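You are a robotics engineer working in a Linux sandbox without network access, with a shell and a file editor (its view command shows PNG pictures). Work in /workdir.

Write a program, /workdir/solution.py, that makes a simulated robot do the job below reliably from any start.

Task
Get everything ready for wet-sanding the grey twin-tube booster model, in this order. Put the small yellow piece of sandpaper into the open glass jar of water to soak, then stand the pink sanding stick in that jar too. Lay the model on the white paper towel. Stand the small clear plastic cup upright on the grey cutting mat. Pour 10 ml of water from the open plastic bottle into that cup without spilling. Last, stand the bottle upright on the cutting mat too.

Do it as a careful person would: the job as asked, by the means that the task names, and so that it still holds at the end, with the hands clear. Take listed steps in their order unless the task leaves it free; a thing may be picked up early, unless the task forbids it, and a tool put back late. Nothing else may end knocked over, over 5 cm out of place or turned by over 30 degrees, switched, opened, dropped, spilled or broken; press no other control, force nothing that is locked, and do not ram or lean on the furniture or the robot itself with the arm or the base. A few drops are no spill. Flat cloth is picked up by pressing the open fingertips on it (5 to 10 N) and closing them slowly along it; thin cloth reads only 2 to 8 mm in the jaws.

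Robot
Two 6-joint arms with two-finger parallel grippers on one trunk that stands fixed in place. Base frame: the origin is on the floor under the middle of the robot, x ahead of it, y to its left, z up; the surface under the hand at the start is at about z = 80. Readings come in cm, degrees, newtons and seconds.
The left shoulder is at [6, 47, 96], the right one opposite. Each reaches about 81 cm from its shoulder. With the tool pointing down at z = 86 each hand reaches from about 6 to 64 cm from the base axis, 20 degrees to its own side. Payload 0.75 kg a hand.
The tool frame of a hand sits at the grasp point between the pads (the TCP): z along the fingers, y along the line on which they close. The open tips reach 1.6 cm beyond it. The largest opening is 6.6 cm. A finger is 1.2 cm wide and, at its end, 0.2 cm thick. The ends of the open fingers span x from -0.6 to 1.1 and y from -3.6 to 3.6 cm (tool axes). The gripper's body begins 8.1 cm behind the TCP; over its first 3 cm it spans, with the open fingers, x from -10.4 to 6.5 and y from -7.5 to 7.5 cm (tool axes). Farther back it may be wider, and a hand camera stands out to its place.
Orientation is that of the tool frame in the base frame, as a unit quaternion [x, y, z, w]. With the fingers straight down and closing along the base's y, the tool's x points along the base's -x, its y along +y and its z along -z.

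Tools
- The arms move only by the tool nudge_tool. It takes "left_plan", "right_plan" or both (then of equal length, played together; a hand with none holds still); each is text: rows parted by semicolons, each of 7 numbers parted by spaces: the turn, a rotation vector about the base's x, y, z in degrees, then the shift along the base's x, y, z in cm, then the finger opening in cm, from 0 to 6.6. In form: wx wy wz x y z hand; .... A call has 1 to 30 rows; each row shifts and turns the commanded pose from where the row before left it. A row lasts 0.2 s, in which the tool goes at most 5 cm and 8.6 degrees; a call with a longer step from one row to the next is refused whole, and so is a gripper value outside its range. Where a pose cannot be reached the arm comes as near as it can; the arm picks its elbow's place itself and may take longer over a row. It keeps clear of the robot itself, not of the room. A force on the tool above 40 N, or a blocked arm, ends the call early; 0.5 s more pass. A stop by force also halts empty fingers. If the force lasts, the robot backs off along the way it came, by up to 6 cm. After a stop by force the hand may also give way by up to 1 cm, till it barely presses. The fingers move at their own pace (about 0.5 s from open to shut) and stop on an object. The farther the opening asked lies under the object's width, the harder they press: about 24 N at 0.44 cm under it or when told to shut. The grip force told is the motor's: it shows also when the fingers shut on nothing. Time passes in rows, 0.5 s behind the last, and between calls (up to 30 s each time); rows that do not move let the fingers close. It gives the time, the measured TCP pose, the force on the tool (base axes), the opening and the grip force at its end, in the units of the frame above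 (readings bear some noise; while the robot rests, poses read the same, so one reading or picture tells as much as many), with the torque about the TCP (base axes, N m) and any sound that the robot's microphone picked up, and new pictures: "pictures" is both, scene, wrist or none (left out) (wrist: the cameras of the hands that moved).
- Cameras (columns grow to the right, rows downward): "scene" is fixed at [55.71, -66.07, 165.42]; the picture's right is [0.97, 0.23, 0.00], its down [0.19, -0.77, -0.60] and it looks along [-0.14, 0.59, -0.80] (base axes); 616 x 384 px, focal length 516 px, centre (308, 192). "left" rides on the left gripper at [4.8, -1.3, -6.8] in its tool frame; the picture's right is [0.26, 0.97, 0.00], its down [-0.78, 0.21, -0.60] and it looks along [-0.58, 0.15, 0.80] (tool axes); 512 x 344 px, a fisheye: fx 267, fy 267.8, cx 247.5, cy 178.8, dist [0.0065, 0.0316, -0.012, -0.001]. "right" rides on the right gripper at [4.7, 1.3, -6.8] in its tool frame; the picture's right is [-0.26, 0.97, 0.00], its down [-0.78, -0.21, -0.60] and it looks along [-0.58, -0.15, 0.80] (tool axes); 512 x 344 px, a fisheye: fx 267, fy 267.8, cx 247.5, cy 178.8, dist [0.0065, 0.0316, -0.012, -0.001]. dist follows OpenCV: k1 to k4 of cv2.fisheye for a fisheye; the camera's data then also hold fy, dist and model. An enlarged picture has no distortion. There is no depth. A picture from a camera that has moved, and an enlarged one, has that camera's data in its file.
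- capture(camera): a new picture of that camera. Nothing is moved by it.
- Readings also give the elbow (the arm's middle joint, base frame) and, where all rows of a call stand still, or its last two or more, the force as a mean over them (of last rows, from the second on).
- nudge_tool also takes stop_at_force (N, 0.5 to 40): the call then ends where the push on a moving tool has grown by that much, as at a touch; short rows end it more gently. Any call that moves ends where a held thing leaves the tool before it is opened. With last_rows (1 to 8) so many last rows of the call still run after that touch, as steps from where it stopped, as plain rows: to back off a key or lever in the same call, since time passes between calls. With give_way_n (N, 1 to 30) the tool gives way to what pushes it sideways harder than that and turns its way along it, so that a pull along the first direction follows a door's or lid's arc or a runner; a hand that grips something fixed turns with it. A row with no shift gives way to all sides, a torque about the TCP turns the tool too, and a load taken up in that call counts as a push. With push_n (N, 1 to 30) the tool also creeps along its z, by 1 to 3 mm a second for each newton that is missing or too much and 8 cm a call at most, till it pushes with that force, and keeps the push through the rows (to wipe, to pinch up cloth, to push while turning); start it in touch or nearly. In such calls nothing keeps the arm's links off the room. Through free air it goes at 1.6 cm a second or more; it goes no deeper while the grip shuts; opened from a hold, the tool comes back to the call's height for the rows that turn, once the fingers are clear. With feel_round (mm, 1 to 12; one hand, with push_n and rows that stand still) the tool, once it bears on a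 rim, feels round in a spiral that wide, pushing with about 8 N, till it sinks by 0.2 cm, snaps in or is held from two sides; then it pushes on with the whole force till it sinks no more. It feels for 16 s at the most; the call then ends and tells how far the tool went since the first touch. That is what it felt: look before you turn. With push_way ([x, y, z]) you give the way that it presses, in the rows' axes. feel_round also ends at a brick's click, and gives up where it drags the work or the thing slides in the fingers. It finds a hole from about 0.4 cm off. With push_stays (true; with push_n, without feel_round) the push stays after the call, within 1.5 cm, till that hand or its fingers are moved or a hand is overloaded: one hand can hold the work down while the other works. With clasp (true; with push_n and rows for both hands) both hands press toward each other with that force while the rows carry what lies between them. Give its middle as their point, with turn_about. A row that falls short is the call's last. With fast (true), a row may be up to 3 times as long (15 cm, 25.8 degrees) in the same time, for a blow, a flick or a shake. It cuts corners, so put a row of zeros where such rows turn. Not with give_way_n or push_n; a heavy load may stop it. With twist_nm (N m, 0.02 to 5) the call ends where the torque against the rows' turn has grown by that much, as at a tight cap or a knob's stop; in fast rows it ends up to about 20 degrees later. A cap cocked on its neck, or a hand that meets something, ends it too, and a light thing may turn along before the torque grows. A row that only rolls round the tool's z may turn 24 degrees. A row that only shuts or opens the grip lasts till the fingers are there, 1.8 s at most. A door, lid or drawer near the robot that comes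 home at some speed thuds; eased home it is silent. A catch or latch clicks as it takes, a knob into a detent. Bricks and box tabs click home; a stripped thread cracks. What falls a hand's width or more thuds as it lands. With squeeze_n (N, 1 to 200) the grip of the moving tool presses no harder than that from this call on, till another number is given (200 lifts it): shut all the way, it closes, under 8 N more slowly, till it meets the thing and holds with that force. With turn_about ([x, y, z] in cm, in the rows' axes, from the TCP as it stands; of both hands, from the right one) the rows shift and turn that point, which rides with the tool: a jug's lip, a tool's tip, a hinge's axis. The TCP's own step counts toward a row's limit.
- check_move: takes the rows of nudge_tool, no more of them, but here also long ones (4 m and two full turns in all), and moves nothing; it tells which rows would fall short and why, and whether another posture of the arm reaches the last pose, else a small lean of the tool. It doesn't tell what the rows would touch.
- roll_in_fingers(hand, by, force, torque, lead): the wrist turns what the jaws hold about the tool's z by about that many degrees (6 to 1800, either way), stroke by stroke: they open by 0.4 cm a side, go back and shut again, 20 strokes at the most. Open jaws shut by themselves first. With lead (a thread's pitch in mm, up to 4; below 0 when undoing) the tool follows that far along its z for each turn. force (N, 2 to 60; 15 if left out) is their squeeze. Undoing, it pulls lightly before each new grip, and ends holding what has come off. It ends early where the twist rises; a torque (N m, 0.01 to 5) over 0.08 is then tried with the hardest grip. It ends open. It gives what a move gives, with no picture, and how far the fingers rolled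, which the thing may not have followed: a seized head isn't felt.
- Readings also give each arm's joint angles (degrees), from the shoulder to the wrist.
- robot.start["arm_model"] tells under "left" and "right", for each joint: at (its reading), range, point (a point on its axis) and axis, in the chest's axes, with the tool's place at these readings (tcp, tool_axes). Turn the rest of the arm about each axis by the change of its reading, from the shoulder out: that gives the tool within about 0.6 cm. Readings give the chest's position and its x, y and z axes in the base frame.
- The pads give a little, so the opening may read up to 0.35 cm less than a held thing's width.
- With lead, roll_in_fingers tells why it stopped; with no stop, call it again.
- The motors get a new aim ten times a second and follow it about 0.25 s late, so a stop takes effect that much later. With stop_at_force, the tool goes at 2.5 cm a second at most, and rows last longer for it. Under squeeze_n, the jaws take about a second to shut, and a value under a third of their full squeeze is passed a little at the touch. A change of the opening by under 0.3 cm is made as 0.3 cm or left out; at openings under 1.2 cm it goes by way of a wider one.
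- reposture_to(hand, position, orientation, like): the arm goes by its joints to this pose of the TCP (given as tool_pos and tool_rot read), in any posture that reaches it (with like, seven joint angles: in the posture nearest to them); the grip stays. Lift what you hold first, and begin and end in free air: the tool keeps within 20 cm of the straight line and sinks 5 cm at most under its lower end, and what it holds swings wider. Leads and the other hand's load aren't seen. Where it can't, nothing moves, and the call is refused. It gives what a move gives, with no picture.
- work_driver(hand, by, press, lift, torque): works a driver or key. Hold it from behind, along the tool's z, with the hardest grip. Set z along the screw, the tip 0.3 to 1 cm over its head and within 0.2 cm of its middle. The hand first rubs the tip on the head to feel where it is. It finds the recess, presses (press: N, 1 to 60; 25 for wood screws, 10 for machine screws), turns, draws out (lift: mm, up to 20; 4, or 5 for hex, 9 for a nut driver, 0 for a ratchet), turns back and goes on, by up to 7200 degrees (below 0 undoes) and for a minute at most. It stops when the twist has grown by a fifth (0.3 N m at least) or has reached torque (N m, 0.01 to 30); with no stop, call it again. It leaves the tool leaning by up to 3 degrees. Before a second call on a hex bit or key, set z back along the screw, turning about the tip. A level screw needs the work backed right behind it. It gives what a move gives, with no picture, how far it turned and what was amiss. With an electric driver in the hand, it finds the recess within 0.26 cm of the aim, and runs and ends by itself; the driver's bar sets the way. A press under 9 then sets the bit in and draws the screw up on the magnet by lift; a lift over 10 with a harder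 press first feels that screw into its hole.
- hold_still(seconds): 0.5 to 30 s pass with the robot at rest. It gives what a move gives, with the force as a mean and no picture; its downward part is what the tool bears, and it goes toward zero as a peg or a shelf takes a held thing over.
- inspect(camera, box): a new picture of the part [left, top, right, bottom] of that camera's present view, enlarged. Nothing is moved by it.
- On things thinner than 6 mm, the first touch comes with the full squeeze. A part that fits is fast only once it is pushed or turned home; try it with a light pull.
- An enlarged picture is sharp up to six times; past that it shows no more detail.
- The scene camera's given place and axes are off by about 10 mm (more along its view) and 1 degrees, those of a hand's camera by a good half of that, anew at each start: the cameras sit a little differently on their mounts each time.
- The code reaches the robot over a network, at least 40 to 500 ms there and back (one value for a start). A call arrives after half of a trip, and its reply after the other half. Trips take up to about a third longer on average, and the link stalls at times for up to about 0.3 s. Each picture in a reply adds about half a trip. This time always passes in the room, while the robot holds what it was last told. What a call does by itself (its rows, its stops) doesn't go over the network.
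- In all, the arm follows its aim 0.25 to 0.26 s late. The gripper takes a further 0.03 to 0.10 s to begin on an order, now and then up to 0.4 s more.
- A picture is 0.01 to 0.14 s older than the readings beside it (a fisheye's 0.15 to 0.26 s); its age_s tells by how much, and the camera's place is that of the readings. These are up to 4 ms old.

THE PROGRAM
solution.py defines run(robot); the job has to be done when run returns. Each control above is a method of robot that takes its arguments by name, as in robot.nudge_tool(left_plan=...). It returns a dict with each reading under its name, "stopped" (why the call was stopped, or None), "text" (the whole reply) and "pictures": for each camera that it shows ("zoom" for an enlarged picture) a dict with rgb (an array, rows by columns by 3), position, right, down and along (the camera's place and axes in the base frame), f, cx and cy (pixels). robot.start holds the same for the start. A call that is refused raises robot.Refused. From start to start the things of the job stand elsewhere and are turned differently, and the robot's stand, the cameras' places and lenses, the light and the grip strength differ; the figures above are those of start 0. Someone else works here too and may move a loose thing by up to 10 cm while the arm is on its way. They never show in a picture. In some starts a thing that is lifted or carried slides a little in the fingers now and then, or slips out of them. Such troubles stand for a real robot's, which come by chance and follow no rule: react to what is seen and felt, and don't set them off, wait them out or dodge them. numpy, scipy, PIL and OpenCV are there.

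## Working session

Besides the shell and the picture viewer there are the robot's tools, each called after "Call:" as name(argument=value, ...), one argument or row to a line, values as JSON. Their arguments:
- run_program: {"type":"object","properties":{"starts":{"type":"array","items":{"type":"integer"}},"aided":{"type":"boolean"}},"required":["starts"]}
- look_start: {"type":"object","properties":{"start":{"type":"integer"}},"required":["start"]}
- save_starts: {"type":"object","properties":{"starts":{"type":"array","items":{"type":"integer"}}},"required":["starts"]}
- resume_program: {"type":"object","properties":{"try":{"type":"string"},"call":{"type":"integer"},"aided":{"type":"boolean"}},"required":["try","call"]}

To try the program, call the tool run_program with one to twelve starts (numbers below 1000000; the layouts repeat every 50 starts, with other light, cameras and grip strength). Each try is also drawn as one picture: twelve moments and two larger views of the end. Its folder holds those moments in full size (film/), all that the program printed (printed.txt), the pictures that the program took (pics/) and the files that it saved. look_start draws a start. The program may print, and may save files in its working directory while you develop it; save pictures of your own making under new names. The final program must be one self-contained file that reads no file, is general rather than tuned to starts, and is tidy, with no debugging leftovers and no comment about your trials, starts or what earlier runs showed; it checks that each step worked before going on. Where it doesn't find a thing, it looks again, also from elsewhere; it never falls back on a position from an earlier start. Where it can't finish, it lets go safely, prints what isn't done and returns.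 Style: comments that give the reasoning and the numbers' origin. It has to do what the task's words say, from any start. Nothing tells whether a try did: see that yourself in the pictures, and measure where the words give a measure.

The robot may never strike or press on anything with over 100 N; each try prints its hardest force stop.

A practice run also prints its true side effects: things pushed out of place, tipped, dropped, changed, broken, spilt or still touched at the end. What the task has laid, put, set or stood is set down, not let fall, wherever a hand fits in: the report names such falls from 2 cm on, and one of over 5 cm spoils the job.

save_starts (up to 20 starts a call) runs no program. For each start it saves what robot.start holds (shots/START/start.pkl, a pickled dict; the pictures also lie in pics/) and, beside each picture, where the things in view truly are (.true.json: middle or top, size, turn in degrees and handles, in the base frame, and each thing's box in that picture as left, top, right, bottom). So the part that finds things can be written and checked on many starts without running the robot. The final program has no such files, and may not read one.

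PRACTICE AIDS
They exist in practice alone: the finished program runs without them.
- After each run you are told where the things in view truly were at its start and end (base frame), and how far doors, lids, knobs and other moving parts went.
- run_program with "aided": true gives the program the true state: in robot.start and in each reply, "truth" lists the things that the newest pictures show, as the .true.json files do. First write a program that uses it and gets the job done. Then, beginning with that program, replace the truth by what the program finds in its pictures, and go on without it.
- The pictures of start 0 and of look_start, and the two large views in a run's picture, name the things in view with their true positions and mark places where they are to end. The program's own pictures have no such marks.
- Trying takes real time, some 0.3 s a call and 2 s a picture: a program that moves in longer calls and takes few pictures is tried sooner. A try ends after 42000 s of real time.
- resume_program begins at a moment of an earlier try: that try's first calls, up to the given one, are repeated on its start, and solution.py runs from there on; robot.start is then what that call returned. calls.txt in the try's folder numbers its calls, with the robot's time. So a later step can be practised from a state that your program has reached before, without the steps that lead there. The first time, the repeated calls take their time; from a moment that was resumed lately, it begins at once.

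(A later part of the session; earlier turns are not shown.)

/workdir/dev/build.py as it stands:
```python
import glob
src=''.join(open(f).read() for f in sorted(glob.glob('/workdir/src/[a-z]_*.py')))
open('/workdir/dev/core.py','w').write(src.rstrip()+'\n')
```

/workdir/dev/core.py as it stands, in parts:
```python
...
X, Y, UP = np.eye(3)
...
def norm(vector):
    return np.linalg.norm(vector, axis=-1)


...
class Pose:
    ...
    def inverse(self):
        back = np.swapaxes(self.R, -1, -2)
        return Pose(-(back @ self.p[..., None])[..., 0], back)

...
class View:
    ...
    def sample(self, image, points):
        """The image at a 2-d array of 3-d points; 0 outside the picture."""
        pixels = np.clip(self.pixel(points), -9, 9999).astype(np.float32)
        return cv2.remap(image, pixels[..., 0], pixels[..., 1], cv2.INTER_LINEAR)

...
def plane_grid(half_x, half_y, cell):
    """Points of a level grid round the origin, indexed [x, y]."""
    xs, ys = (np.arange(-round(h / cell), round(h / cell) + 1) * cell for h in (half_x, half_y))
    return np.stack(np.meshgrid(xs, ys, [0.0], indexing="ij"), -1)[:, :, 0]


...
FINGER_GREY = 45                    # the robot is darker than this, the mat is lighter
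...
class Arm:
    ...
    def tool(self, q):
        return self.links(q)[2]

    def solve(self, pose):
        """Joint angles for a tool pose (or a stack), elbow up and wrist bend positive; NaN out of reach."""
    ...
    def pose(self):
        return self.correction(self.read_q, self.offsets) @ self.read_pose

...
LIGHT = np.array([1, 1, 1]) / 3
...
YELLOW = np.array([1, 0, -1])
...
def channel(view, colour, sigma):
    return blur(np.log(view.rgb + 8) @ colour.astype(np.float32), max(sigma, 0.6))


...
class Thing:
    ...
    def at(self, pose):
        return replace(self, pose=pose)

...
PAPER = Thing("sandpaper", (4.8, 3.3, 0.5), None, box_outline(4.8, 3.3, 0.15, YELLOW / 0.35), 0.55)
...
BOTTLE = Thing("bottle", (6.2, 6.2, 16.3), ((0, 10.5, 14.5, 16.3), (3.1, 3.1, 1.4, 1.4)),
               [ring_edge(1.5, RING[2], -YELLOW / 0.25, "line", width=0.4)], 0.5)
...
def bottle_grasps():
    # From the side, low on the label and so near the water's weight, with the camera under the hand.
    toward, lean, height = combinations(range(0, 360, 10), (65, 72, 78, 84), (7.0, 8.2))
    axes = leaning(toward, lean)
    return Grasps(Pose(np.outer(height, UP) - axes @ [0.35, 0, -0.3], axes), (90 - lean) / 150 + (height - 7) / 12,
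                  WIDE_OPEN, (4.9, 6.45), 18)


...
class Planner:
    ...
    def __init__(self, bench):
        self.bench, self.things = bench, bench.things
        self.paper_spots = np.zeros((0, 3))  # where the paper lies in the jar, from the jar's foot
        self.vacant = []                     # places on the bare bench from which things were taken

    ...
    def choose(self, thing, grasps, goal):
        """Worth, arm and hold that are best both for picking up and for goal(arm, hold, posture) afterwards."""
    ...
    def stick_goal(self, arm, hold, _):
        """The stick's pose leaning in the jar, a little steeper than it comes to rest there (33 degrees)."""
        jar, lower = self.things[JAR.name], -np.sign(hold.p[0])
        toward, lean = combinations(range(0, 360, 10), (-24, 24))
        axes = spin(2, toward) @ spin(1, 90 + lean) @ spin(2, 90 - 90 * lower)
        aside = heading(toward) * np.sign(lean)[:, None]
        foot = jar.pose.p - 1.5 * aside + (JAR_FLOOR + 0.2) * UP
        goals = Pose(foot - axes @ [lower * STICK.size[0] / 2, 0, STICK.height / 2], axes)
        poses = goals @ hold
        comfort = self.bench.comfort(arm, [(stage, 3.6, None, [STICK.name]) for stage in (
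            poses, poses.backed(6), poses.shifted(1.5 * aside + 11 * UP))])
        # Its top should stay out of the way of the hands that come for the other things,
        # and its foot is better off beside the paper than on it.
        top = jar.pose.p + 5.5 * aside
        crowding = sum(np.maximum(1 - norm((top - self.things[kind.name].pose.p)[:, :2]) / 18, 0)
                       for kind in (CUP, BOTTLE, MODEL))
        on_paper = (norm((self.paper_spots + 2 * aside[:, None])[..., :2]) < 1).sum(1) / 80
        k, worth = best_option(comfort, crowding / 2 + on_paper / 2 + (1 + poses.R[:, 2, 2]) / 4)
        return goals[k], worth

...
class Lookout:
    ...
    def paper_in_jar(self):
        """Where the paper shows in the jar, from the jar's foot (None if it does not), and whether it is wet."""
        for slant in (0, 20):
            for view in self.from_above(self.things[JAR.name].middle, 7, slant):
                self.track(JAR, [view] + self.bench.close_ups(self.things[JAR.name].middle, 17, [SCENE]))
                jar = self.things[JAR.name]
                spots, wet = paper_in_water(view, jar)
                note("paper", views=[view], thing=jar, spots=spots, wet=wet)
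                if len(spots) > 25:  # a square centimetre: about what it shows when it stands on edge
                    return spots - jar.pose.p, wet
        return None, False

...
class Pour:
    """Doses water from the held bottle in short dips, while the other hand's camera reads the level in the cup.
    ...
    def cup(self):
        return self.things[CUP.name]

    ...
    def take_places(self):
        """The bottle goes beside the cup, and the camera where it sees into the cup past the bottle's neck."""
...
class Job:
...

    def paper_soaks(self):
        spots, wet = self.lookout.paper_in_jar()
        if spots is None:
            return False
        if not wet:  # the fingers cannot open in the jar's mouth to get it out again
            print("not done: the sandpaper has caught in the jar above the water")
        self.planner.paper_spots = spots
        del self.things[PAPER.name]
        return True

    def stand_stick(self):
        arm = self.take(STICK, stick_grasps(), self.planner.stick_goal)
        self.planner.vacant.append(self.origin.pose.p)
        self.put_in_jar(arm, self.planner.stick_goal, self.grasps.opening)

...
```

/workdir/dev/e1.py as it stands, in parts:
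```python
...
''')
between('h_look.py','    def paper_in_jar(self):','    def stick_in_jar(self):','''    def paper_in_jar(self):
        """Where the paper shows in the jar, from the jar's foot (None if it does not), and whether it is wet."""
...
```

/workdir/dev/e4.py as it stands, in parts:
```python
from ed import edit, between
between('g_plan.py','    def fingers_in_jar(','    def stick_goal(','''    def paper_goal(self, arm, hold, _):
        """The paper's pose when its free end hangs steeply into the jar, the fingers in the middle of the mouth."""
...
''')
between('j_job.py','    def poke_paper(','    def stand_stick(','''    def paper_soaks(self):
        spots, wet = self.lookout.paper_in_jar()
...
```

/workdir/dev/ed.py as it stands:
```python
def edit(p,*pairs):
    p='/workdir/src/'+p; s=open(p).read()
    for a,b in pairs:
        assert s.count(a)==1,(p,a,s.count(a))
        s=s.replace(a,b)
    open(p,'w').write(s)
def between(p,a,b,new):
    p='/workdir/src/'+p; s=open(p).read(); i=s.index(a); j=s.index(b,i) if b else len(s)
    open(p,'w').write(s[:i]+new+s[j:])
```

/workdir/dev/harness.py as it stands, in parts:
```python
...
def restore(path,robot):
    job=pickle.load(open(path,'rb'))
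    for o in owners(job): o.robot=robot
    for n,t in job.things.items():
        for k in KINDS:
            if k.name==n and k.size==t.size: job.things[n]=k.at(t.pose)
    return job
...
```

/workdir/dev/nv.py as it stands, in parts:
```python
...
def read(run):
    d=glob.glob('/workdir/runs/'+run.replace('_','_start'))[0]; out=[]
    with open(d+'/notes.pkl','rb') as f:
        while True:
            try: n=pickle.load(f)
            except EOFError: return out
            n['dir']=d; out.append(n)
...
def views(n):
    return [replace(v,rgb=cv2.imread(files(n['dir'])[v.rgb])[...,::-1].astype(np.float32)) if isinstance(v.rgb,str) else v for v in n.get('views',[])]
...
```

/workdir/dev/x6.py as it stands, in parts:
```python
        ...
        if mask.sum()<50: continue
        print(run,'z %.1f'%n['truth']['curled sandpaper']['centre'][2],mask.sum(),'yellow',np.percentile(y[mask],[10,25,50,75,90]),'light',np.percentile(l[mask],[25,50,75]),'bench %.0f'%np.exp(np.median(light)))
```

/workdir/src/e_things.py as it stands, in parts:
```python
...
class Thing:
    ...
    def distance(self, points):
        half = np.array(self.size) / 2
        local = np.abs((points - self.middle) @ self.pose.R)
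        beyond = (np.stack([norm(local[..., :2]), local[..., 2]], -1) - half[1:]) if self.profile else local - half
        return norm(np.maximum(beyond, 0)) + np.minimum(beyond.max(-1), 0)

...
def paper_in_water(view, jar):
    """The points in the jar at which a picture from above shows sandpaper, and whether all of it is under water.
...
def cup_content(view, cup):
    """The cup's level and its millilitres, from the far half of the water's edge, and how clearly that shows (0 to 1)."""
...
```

```bash
cd /workdir; for s in 25 34; do echo == $s; awk '/# at name=sandpaper/{f=1} f' runs/031_start$s/log.txt | grep -v "inspect\|name=bottle" | cut -c1-170 | head -36; done; cd dev; python3 nv.py 031_25,031_34,031_57,031_15 "tag=='paper' and (call<125)" 4 380 no
```

```text
== 25
    # at name=sandpaper miss=[0.02 0.01 0.12] thing=[ 33.68 -11.36  80.  ]-122
64 122.0 real 277 +2.7 nudge_tool  right rows 2 pos [33.18, -12.47, 81.79] F [-7.7, -10.3, 9.7] w 2.62  
65 123.2 real 279 +2.9 nudge_tool  right rows 2 pos [33.22, -12.38, 81.77] F [-6.5, -9.5, 10.9] w 2.24  
66 124.4 real 282 +3.0 nudge_tool  right rows 2 pos [33.25, -12.35, 81.78] F [-5.7, -9.9, 7.6] w 1.95  
67 125.6 real 285 +3.0 nudge_tool  right rows 2 pos [33.31, -12.32, 81.78] F [-4.1, -6.2, 12.5] w 1.47  
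68 126.8 real 288 +3.0 nudge_tool  right rows 2 pos [33.33, -12.29, 81.79] F [-2.7, -5.6, 10.7] w 1.12  
69 132.6 real 303 +14.6 nudge_tool  right rows 2 pos [33.34, -12.2, 81.78] F [-4.0, -6.4, 10.0] w 0.19  
    # width name=sandpaper width=0.19 side=right
70 134.4 real 307 +4.1 nudge_tool  right rows 6 pos [32.97, -12.84, 84.98] F [-1.3, 0.7, -11.5] w 0.16  
71 135.3 real 310 +2.8 reposture_to    
72 136.1 real 312 +2.5 nudge_tool  right rows 1 pos [32.93, -12.88, 84.86] F [-0.8, -0.1, 4.1] w 0.16  
    # width name=sandpaper width=0.16 side=right
    # held name=sandpaper thing=[ 33.68 -11.52  82.7 ]-122 tool=[ 32.96 -12.65  84.93]
73 141.3 real 329 +15.8 nudge_tool  right rows 21 pos [38.06, -9.92, 93.71] F [-9.9, -12.2, -2.6] w 0.16  
74 146.1 real 344 +15.0 nudge_tool  right rows 21 pos [45.38, -6.83, 93.32] F [3.3, 4.8, 7.0] w 0.16  
75 146.9 real 345 +1.8 nudge_tool  right rows 1 pos [45.29, -6.84, 93.19] F [2.5, 4.4, 7.3] w 0.16  
    # width name=sandpaper width=0.16 side=right
    # held name=sandpaper thing=[46.36 -6.41 90.91]-1 tool=[45.3  -6.42 93.3 ]
    # track name=jar thing=[43.92 -6.43 80.  ] stayed=[43.92 -6.43 80.  ]/0.73 moved=[43.85 -6.43 80.  ]/0.71
    # own name=jar thing=[43.92 -6.43 80.  ] stayed=[43.84 -6.57 80.  ]/0.25
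79 148.7 real 352 +2.1 nudge_tool  right rows 1 pos [45.3, -6.79, 93.09] F [-12.4, -19.0, -3.5] w 0.16  
80 149.5 real 354 +1.9 nudge_tool  right rows 1 pos [45.27, -6.89, 93.56] F [13.0, 21.0, -0.1] w 0.16  
81 150.3 real 357 +2.5 nudge_tool  right rows 1 pos [45.25, -6.9, 93.29] F [-1.3, -2.5, 3.1] w 0.16  
    # over name=sandpaper thing=[46.32 -6.48 91.01]-0 tool=[45.27 -6.48 93.4 ] jar=[43.92 -6.43 80.  ] goal=[44.42 -6.43 85.38]
82 153.0 real 365 +8.6 nudge_tool  right rows 10 pos [43.39, -6.86, 87.57] F [2.8, 4.1, 5.7] w 0.16  
    # in name=sandpaper miss=[-0.01  0.02 -0.11]
83 154.8 real 369 +3.7 nudge_tool  right rows 4 pos [43.43, -6.84, 87.55] F [4.6, 7.0, 1.9] w 1.18  
84 156.8 real 371 +2.0 nudge_tool  right rows 7 pos [39.73, -6.78, 93.39] F [10.1, 15.3, -2.7] w 1.18  
85 160.0 real 376 +3.7 nudge_tool  right rows 8 pos [44.02, -5.61, 97.94] F [3.5, 4.4, 6.5] w 6.59  
86 160.8 real 377 +1.0 nudge_tool  right rows 1 pos [44.02, -5.63, 97.85] F [2.7, 3.7, 6.3] w 6.59  
    # track name=jar thing=[43.92 -6.43 80.  ] stayed=[43.77 -6.65 80.  ]/0.76 moved=[43.77 -6.65 80.  ]/0.75
    # paper thing=[43.77 -6.65 80.  ] wet=True
89 164.3 real 385 +3.8 nudge_tool  right rows 6 pos [49.4, -8.46, 97.01] F [3.1, 3.6, 7.0] w 6.59  
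90 165.1 real 386 +1.3 nudge_tool  right rows 1 pos [49.4, -8.46, 96.92] F [2.3, 2.7, 6.6] w 6.59  
    # track name=jar thing=[43.77 -6.65 80.  ] stayed=[43.77 -6.65 80.  ]/0.87 moved=[43.77 -6.65 80.  ]/0.85
    # paper thing=[43.77 -6.65 80.  ] wet=False
== 34
    # at name=sandpaper miss=[ 0.09 -0.    0.13] thing=[ 38.1  -21.19  80.  ]-124
89 228.2 real 428 +2.9 nudge_tool  right rows 2 pos [36.66, -22.8, 81.42] F [-9.8, -6.9, 10.5] w 2.60  
90 229.4 real 431 +3.1 nudge_tool  right rows 2 pos [36.71, -22.75, 81.41] F [-9.0, -5.7, 11.1] w 2.14  
91 230.8 real 435 +4.0 nudge_tool  right rows 2 pos [36.75, -22.72, 81.42] F [-9.5, -4.3, 9.7] w 1.86  
92 232.1 real 438 +3.2 nudge_tool  right rows 2 pos [36.8, -22.68, 81.4] F [-7.8, -3.5, 12.0] w 1.46  
93 233.5 real 442 +3.7 nudge_tool  right rows 2 pos [36.84, -22.63, 81.41] F [-4.9, -4.1, 9.0] w 1.08  
94 239.6 real 460 +18.4 nudge_tool  right rows 2 pos [37.04, -22.48, 81.41] F [-4.8, -3.5, 11.6] w 0.28  
    # width name=sandpaper width=0.28 side=right
95 244.4 real 475 +14.7 nudge_tool  right rows 19 pos [36.79, -23.02, 84.7] F [1.1, -1.0, -8.2] w 0.15  
96 245.5 real 478 +2.7 reposture_to    
97 246.6 real 480 +2.4 nudge_tool  right rows 1 pos [36.79, -23.05, 84.64] F [-0.2, -0.1, 3.1] w 0.15  
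    # width name=sandpaper width=0.15 side=right
    # held name=sandpaper thing=[ 38.19 -21.31  82.82]-124 tool=[ 37.17 -22.82  85.  ]
98 253.3 real 496 +14.9 nudge_tool  right rows 27 pos [38.31, -20.91, 97.16] F [-10.9, -7.6, -4.5] w 0.15  
99 259.5 real 512 +16.1 nudge_tool  right rows 27 pos [45.66, -12.81, 93.66] F [2.2, 2.6, 6.0] w 0.15  
100 260.6 real 514 +2.2 nudge_tool  right rows 1 pos [45.65, -12.82, 93.62] F [1.6, 2.3, 5.8] w 0.15  
    # width name=sandpaper width=0.15 side=right
    # held name=sandpaper thing=[ 45.99 -13.08  90.68]0 tool=[ 45.27 -13.08  93.43]
    # track name=jar thing=[ 43.7 -13.   80. ] stayed=[ 43.7  -13.01  80.  ]/0.71 moved=[ 43.7  -13.01  80.  ]/0.55
    # own name=jar thing=[ 43.7  -13.01  80.  ] stayed=[ 44.07 -13.42  80.  ]/0.21
104 263.8 real 525 +2.7 nudge_tool  right rows 1 pos [45.83, -12.74, 93.91] F [0.5, -0.5, -8.6] w 0.15  
    # over name=sandpaper thing=[ 46.19 -13.    90.97]0 tool=[ 45.45 -13.    93.71] jar=[ 43.7  -13.01  80.  ] goal=[ 44.14 -13.01  84.68]
105 266.8 real 534 +9.4 nudge_tool  right rows 11 pos [43.77, -12.74, 87.44] F [3.7, 2.7, 6.4] w 0.15  
    # in name=sandpaper miss=[ 0.07 -0.09 -0.17]
106 268.7 real 539 +4.5 nudge_tool  right rows 4 pos [43.56, -12.6, 87.3] F [1.2, 3.3, 5.7] w 1.24  
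107 270.9 real 541 +2.8 nudge_tool  right rows 7 pos [41.64, -12.47, 94.15] F [-0.3, -1.4, -9.2] w 1.24  
108 274.0 real 545 +2.4 nudge_tool  right rows 6 pos [40.88, -11.65, 97.6] F [2.7, 3.0, 7.0] w 6.60  
109 275.0 real 546 +0.8 nudge_tool  right rows 1 pos [40.87, -11.67, 97.5] F [1.6, 2.1, 7.1] w 6.60  
    # track name=jar thing=[ 43.7  -13.01  80.  ] stayed=[ 43.7  -13.08  80.  ]/0.90 moved=[ 43.7  -13.08  80.  ]/0.80
    # paper thing=[ 43.7  -13.08  80.  ] wet=False
  >> not done: the sandpaper has caught in the jar above the water
    # step name=sanding stick mat=[ 71.78 -19.65  80.25]
112 282.6 real 556 +6.1 nudge_tool  right rows 22 pos [31.68, -5.7, 102.67] F [9.1, 18.6, 3.4] w 3.60  
113 287.6 real 560 +4.2 nudge_tool  right rows 21 pos [21.52, -2.03, 102.65] F [2.1, 7.3, -1.7] w 3.60  
114 288.7 real 561 +1.0 nudge_tool  right rows 1 pos [21.51, -2.04, 102.67] F [1.9, 6.8, -2.2] w 3.60  
    # track name=jar thing=[ 43.7  -13.08  80.  ] stayed=[ 43.63 -13.01  80.  ]/0.68 moved=[ 43.63 -12.93  80.  ]/0.53
5
```

View /workdir/dev/m.png

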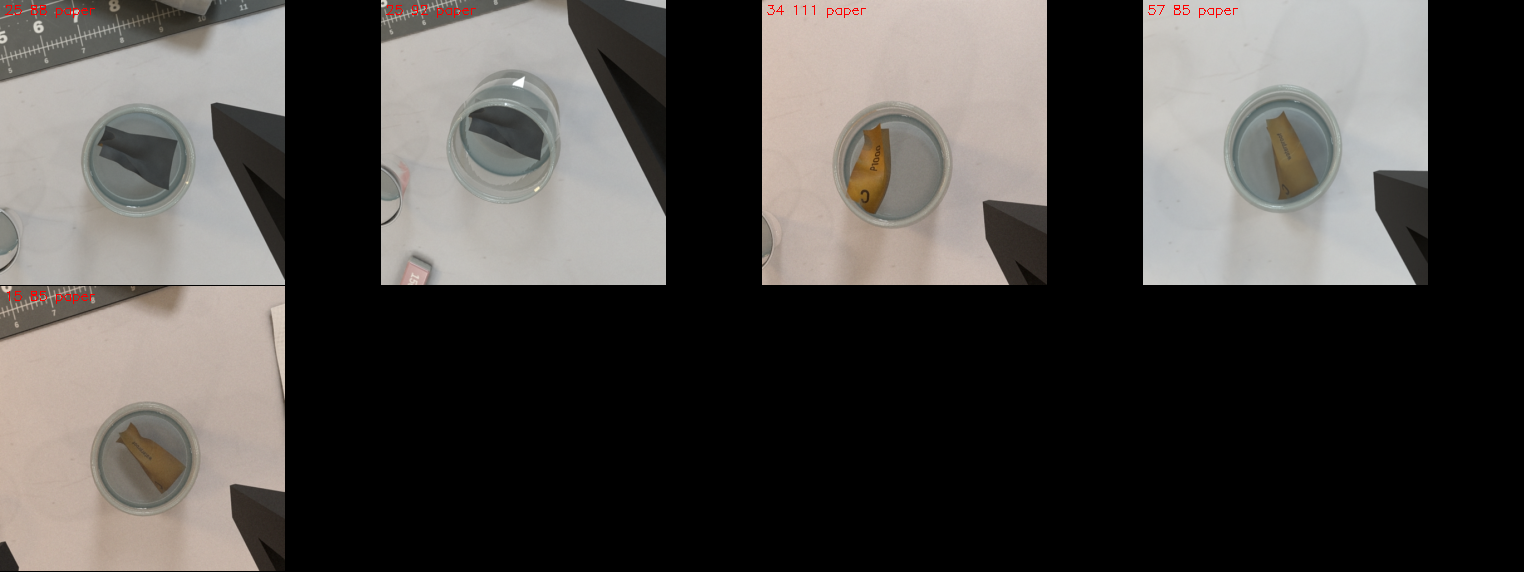

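```bash
cd /workdir/dev; cat > e5.py <<'E'
from ed import edit, between
between('e_things.py','def paper_in_water(view, jar):','def cup_content(','''def paper_in_water(view, jar):
    """The points in the jar at which a picture from above shows sandpaper, and whether it has sunk.

    Dry it is about 1.0 yellower than the bench, under the blue-green water only 0.45. Its gritty side is 0.9
    darker than the bench, the water 0.3.
    """
    grid = jar.pose.p + 1.5 * UP + plane_grid(2.6, 2.6, 0.2)
    yellow, light = channel(view, YELLOW, 1.5), channel(view, LIGHT, 1.5)
    yellow = view.sample(yellow - np.median(yellow), grid)
    dark = view.sample(np.percentile(light, 80) - light, grid) * (view.sample(view.grey, grid) > FINGER_GREY)
    paper = ((yellow > 0.27) | (dark > 0.75)) & (jar.distance(grid) < -0.4)
    return grid[paper], (paper & (yellow > 0.68)).sum() < 0.3 * paper.sum()


''')
E
python3 e5.py; python3 build.py; cat > y2.py <<'E'
from nv import *
import glob
for d in sorted(glob.glob('/workdir/runs/02[123]_start*')+glob.glob('/workdir/runs/031_start*')):
    run=d.split('/')[-1].replace('_start','_')
    ns=read(run); o=[]
    for n in ns:
        if n['tag']=='paper' and len(o)<3:
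            v=views(n)[0]; jar=n['thing']
            spots,wet=paper_in_water(v,jar)
            grid = jar.pose.p + 1.5 * UP + plane_grid(2.6, 2.6, 0.2); light=channel(v,LIGHT,1.5)
            dark=v.sample(np.percentile(light, 80) - light, grid)[jar.distance(grid)<-0.4]; g=v.sample(v.grey,grid)[jar.distance(grid)<-0.4]
            P=n['truth'].get('curled sandpaper',{}).get('centre')
            o.append('z%.1f n%d %s dk%s g%.0f'%(P[2] if P else 0,len(spots),'WET' if wet else 'dry',np.percentile(dark,[50,90,97]).round(2).tolist(),np.percentile(g,10)))
    print(run,' | '.join(o))
E
python3 y2.py
```

```text
021_0 z82.3 n250 WET dk[0.6, 0.92, 0.98] g72
021_1 z80.7 n302 WET dk[0.8, 1.02, 1.07] g66
021_10 z81.1 n252 WET dk[0.7, 0.91, 0.96] g80
021_11 z81.3 n239 WET dk[0.71, 0.9, 0.94] g76
021_17 z80.3 n0 dry dk[0.35, 0.39, 0.41] g111 | z80.3 n0 dry dk[0.36, 0.38, 0.39] g114 | z80.4 n0 dry dk[0.35, 0.38, 0.41] g118
021_2 z84.6 n143 dry dk[0.37, 0.86, 1.18] g87
021_27 z84.5 n160 dry dk[0.35, 0.9, 1.23] g72
021_29 z80.7 n322 WET dk[0.84, 1.04, 1.08] g60
021_4 z81.5 n210 WET dk[0.6, 0.89, 0.94] g72
021_5 z81.5 n176 WET dk[0.51, 0.89, 1.04] g99
021_6 z81.3 n271 WET dk[0.77, 1.0, 1.01] g67
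021_8 z80.8 n252 WET dk[0.69, 0.91, 0.96] g75
022_0 z80.8 n293 WET dk[0.74, 0.9, 0.97] g71
022_12 z81.7 n259 WET dk[0.72, 0.86, 0.94] g90
022_13 z80.8 n280 WET dk[0.72, 0.9, 0.93] g76
022_14 z81.2 n252 WET dk[0.67, 0.9, 0.97] g91
022_15 z80.8 n248 WET dk[0.7, 0.92, 0.95] g86
022_16 z80.8 n257 WET dk[0.73, 0.92, 0.97] g83
022_18 z81.2 n249 WET dk[0.69, 0.87, 0.97] g69
022_3 z81.9 n207 WET dk[0.58, 0.97, 1.0] g75
022_7 z85.9 n162 dry dk[0.36, 0.9, 1.06] g98
022_9 z80.7 n270 WET dk[0.73, 0.95, 0.99] g81
023_15 z80.3 n0 dry dk[0.35, 0.38, 0.39] g125 | z80.3 n0 dry dk[0.33, 0.35, 0.36] g125 | z82.3 n170 WET dk[0.51, 0.8, 0.85] g94
023_17 z81.4 n249 WET dk[0.66, 0.82, 0.89] g85
023_19 z87.2 n209 dry dk[0.27, 0.81, 0.97] g101
023_2 z87.5 n235 dry dk[0.21, 0.9, 0.99] g89 | z87.5 n67 dry dk[0.13, 0.8, 0.98] g94 | z87.5 n210 dry dk[0.14, 0.87, 0.98] g91
023_20 z81.5 n189 WET dk[0.56, 0.87, 0.91] g84
023_22 z81.5 n221 WET dk[0.65, 0.82, 0.9] g81
023_23 z81.6 n294 WET dk[0.73, 0.86, 0.94] g94
023_24 z81.9 n233 WET dk[0.62, 0.85, 0.94] g93
023_27 z82.5 n125 WET dk[0.22, 0.85, 0.89] g71
023_28 z81.2 n257 WET dk[0.7, 0.88, 0.94] g88
023_31 z81.3 n254 WET dk[0.71, 0.85, 0.92] g82
023_7 z81.5 n248 WET dk[0.66, 0.83, 0.88] g88
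031_15 z81.4 n195 WET dk[0.61, 0.84, 0.92] g78
031_19 z80.7 n266 WET dk[0.67, 0.79, 0.87] g84
031_2 z81.6 n145 WET dk[0.59, 0.81, 0.87] g79
031_21 z81.3 n224 WET dk[0.61, 0.88, 0.92] g74
031_25 z83.4 n276 WET dk[0.85, 1.06, 1.16] g58 | z83.4 n250 WET dk[0.54, 1.05, 1.15] g59 | z83.4 n259 WET dk[0.91, 1.09, 1.17] g49
031_26 z80.8 n296 WET dk[0.75, 0.87, 0.92] g87
031_27 z81.2 n235 WET dk[0.61, 0.88, 0.91] g73
031_30 z81.5 n169 WET dk[0.55, 0.79, 0.87] g86
031_32 z81.6 n174 WET dk[0.6, 0.87, 0.94] g60
031_33 z81.6 n181 WET dk[0.56, 0.84, 0.9] g74
031_34 z84.4 n200 dry dk[0.43, 0.96, 1.12] g81
031_57 z81.5 n218 WET dk[0.59, 0.83, 0.9] g86
```

```bash
cd /workdir/dev; cat > e6.py <<'E'
from ed import edit, between
edit('h_look.py',('''                if len(spots) > 25:  # a square centimetre: about what it shows when it stands on edge
                    return spots - jar.pose.p, wet
''','''                if len(spots) > 50:  # two square centimetres: about what it shows when it stands on edge
                    return spots - jar.pose.p, sunk
'''),('''spots, wet = paper_in_water''','''spots, sunk = paper_in_water'''),('spots=spots, wet=wet','spots=spots, sunk=sunk'),
('and whether it is wet."""','and whether it has sunk."""'))
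edit('g_plan.py',('''        self.vacant = [] ''','''        self.paper_sunk = True
        self.vacant = [] '''),
('''        # Its top should stay out of the way of the hands that come for the other things,
        # and its foot is better off beside the paper than on it.
''','''        # Its top should stay out of the way of the hands that come for the other things.
        # Its foot is better off beside the paper than on it, unless that has yet to be pushed under.
'''),
('''on_paper = (norm((self.paper_spots + 2 * aside[:, None])[..., :2]) < 1).sum(1) / 80
''','''on_paper = (norm((self.paper_spots + 1.5 * aside[:, None])[..., :2]) < 1).sum(1) / 80
        on_paper = on_paper if self.paper_sunk else 1 - on_paper
'''))
between('j_job.py','    def paper_soaks(','    def stand_stick(','''    def paper_soaks(self):
        spots, sunk = self.lookout.paper_in_jar()
        if spots is None:
            return False
        if not sunk:
            print("the sandpaper is in the jar, but not all of it is under water")
        self.planner.paper_spots, self.planner.paper_sunk = spots, sunk
        del self.things[PAPER.name]
        return True

''')
E
python3 e6.py; python3 build.py; cp -r ../src old/src_032; cat > /workdir/solution.py <<'E'
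import sys; sys.path.insert(0,'/workdir/dev')
import core, harness
def run(robot):
    core.run(harness.spy(robot))
E
python3 - <<'E'
import sys; sys.path.insert(0,'/workdir/dev')
from off import *
import pickle,glob,time
# smoke test of the changed viewpoint and pour planning on a saved state
class R: pass
job=restore(sorted(glob.glob('/workdir/runs/022_start9/state_*'))[4],R())
b=job.bench; P=job.planner
w,arm,hold=P.choose(b.things['bottle'],bottle_grasps(),P.pour_and_stand)
arm.held=BOTTLE.at(hold.inverse()); q=arm.solve(b.things['bottle'].pose@hold); del b.things['bottle']
arm.read_q=q-arm.offsets; arm.read_pose=arm.tool(arm.read_q)
p=Pour(job.lookout,P,arm); b.travel=lambda *a,**k: print('travel',a[1])
t=time.time(); p.take_places(); print(time.time()-t)
E
```

```text
Traceback (most recent call last):
  File "<stdin>", line 6, in <module>
NameError: name 'restore' is not defined
```

```bash
cd /workdir/dev; python3 - <<'E'
from harness import *
class R: pass
for run in ('022_start9','022_start3','022_start12'):
    job=restore(sorted(glob.glob('/workdir/runs/%s/state_*'%run))[4],R())
    b=job.bench; P=job.planner
    w,arm,hold=P.choose(b.things['bottle'],bottle_grasps(),P.pour_and_stand)
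    arm.held=BOTTLE.at(hold.inverse()); q=arm.solve(b.things['bottle'].pose@hold); del b.things['bottle']
    arm.read_q=q-arm.offsets; arm.read_pose=arm.tool(arm.read_q)
    p=Pour(job.lookout,P,arm)
    def tr(a,g,**k):
        a.read_q=g-a.offsets; a.read_pose=a.tool(a.read_q); print('travel',a.side,a.pose.p,(a.pose@a.camera).p-p.cup.pose.p)
    b.travel=tr
    t=time.time(); p.take_places(); print(time.time()-t,p.toward)
E
```

```text
travel left [47.18 -1.99 91.74] [-14.76  -3.47   9.11]
travel right [ 57.8   -3.78 106.04] [  5.59 -10.5   32.78]
1.3154516220092773 30.0
travel left [48.15 -1.87 91.74] [-14.75  -3.42   9.07]
travel right [60.12 -5.55 98.63] [  6.41 -13.87  24.26]
1.161224126815796 30.0
travel right [ 52.38 -16.38  91.74] [-10.45  -7.92   9.15]
travel left [57.28  2.3  97.28] [ 5.17 16.24 22.94]
1.1105992794036865 70.0
```

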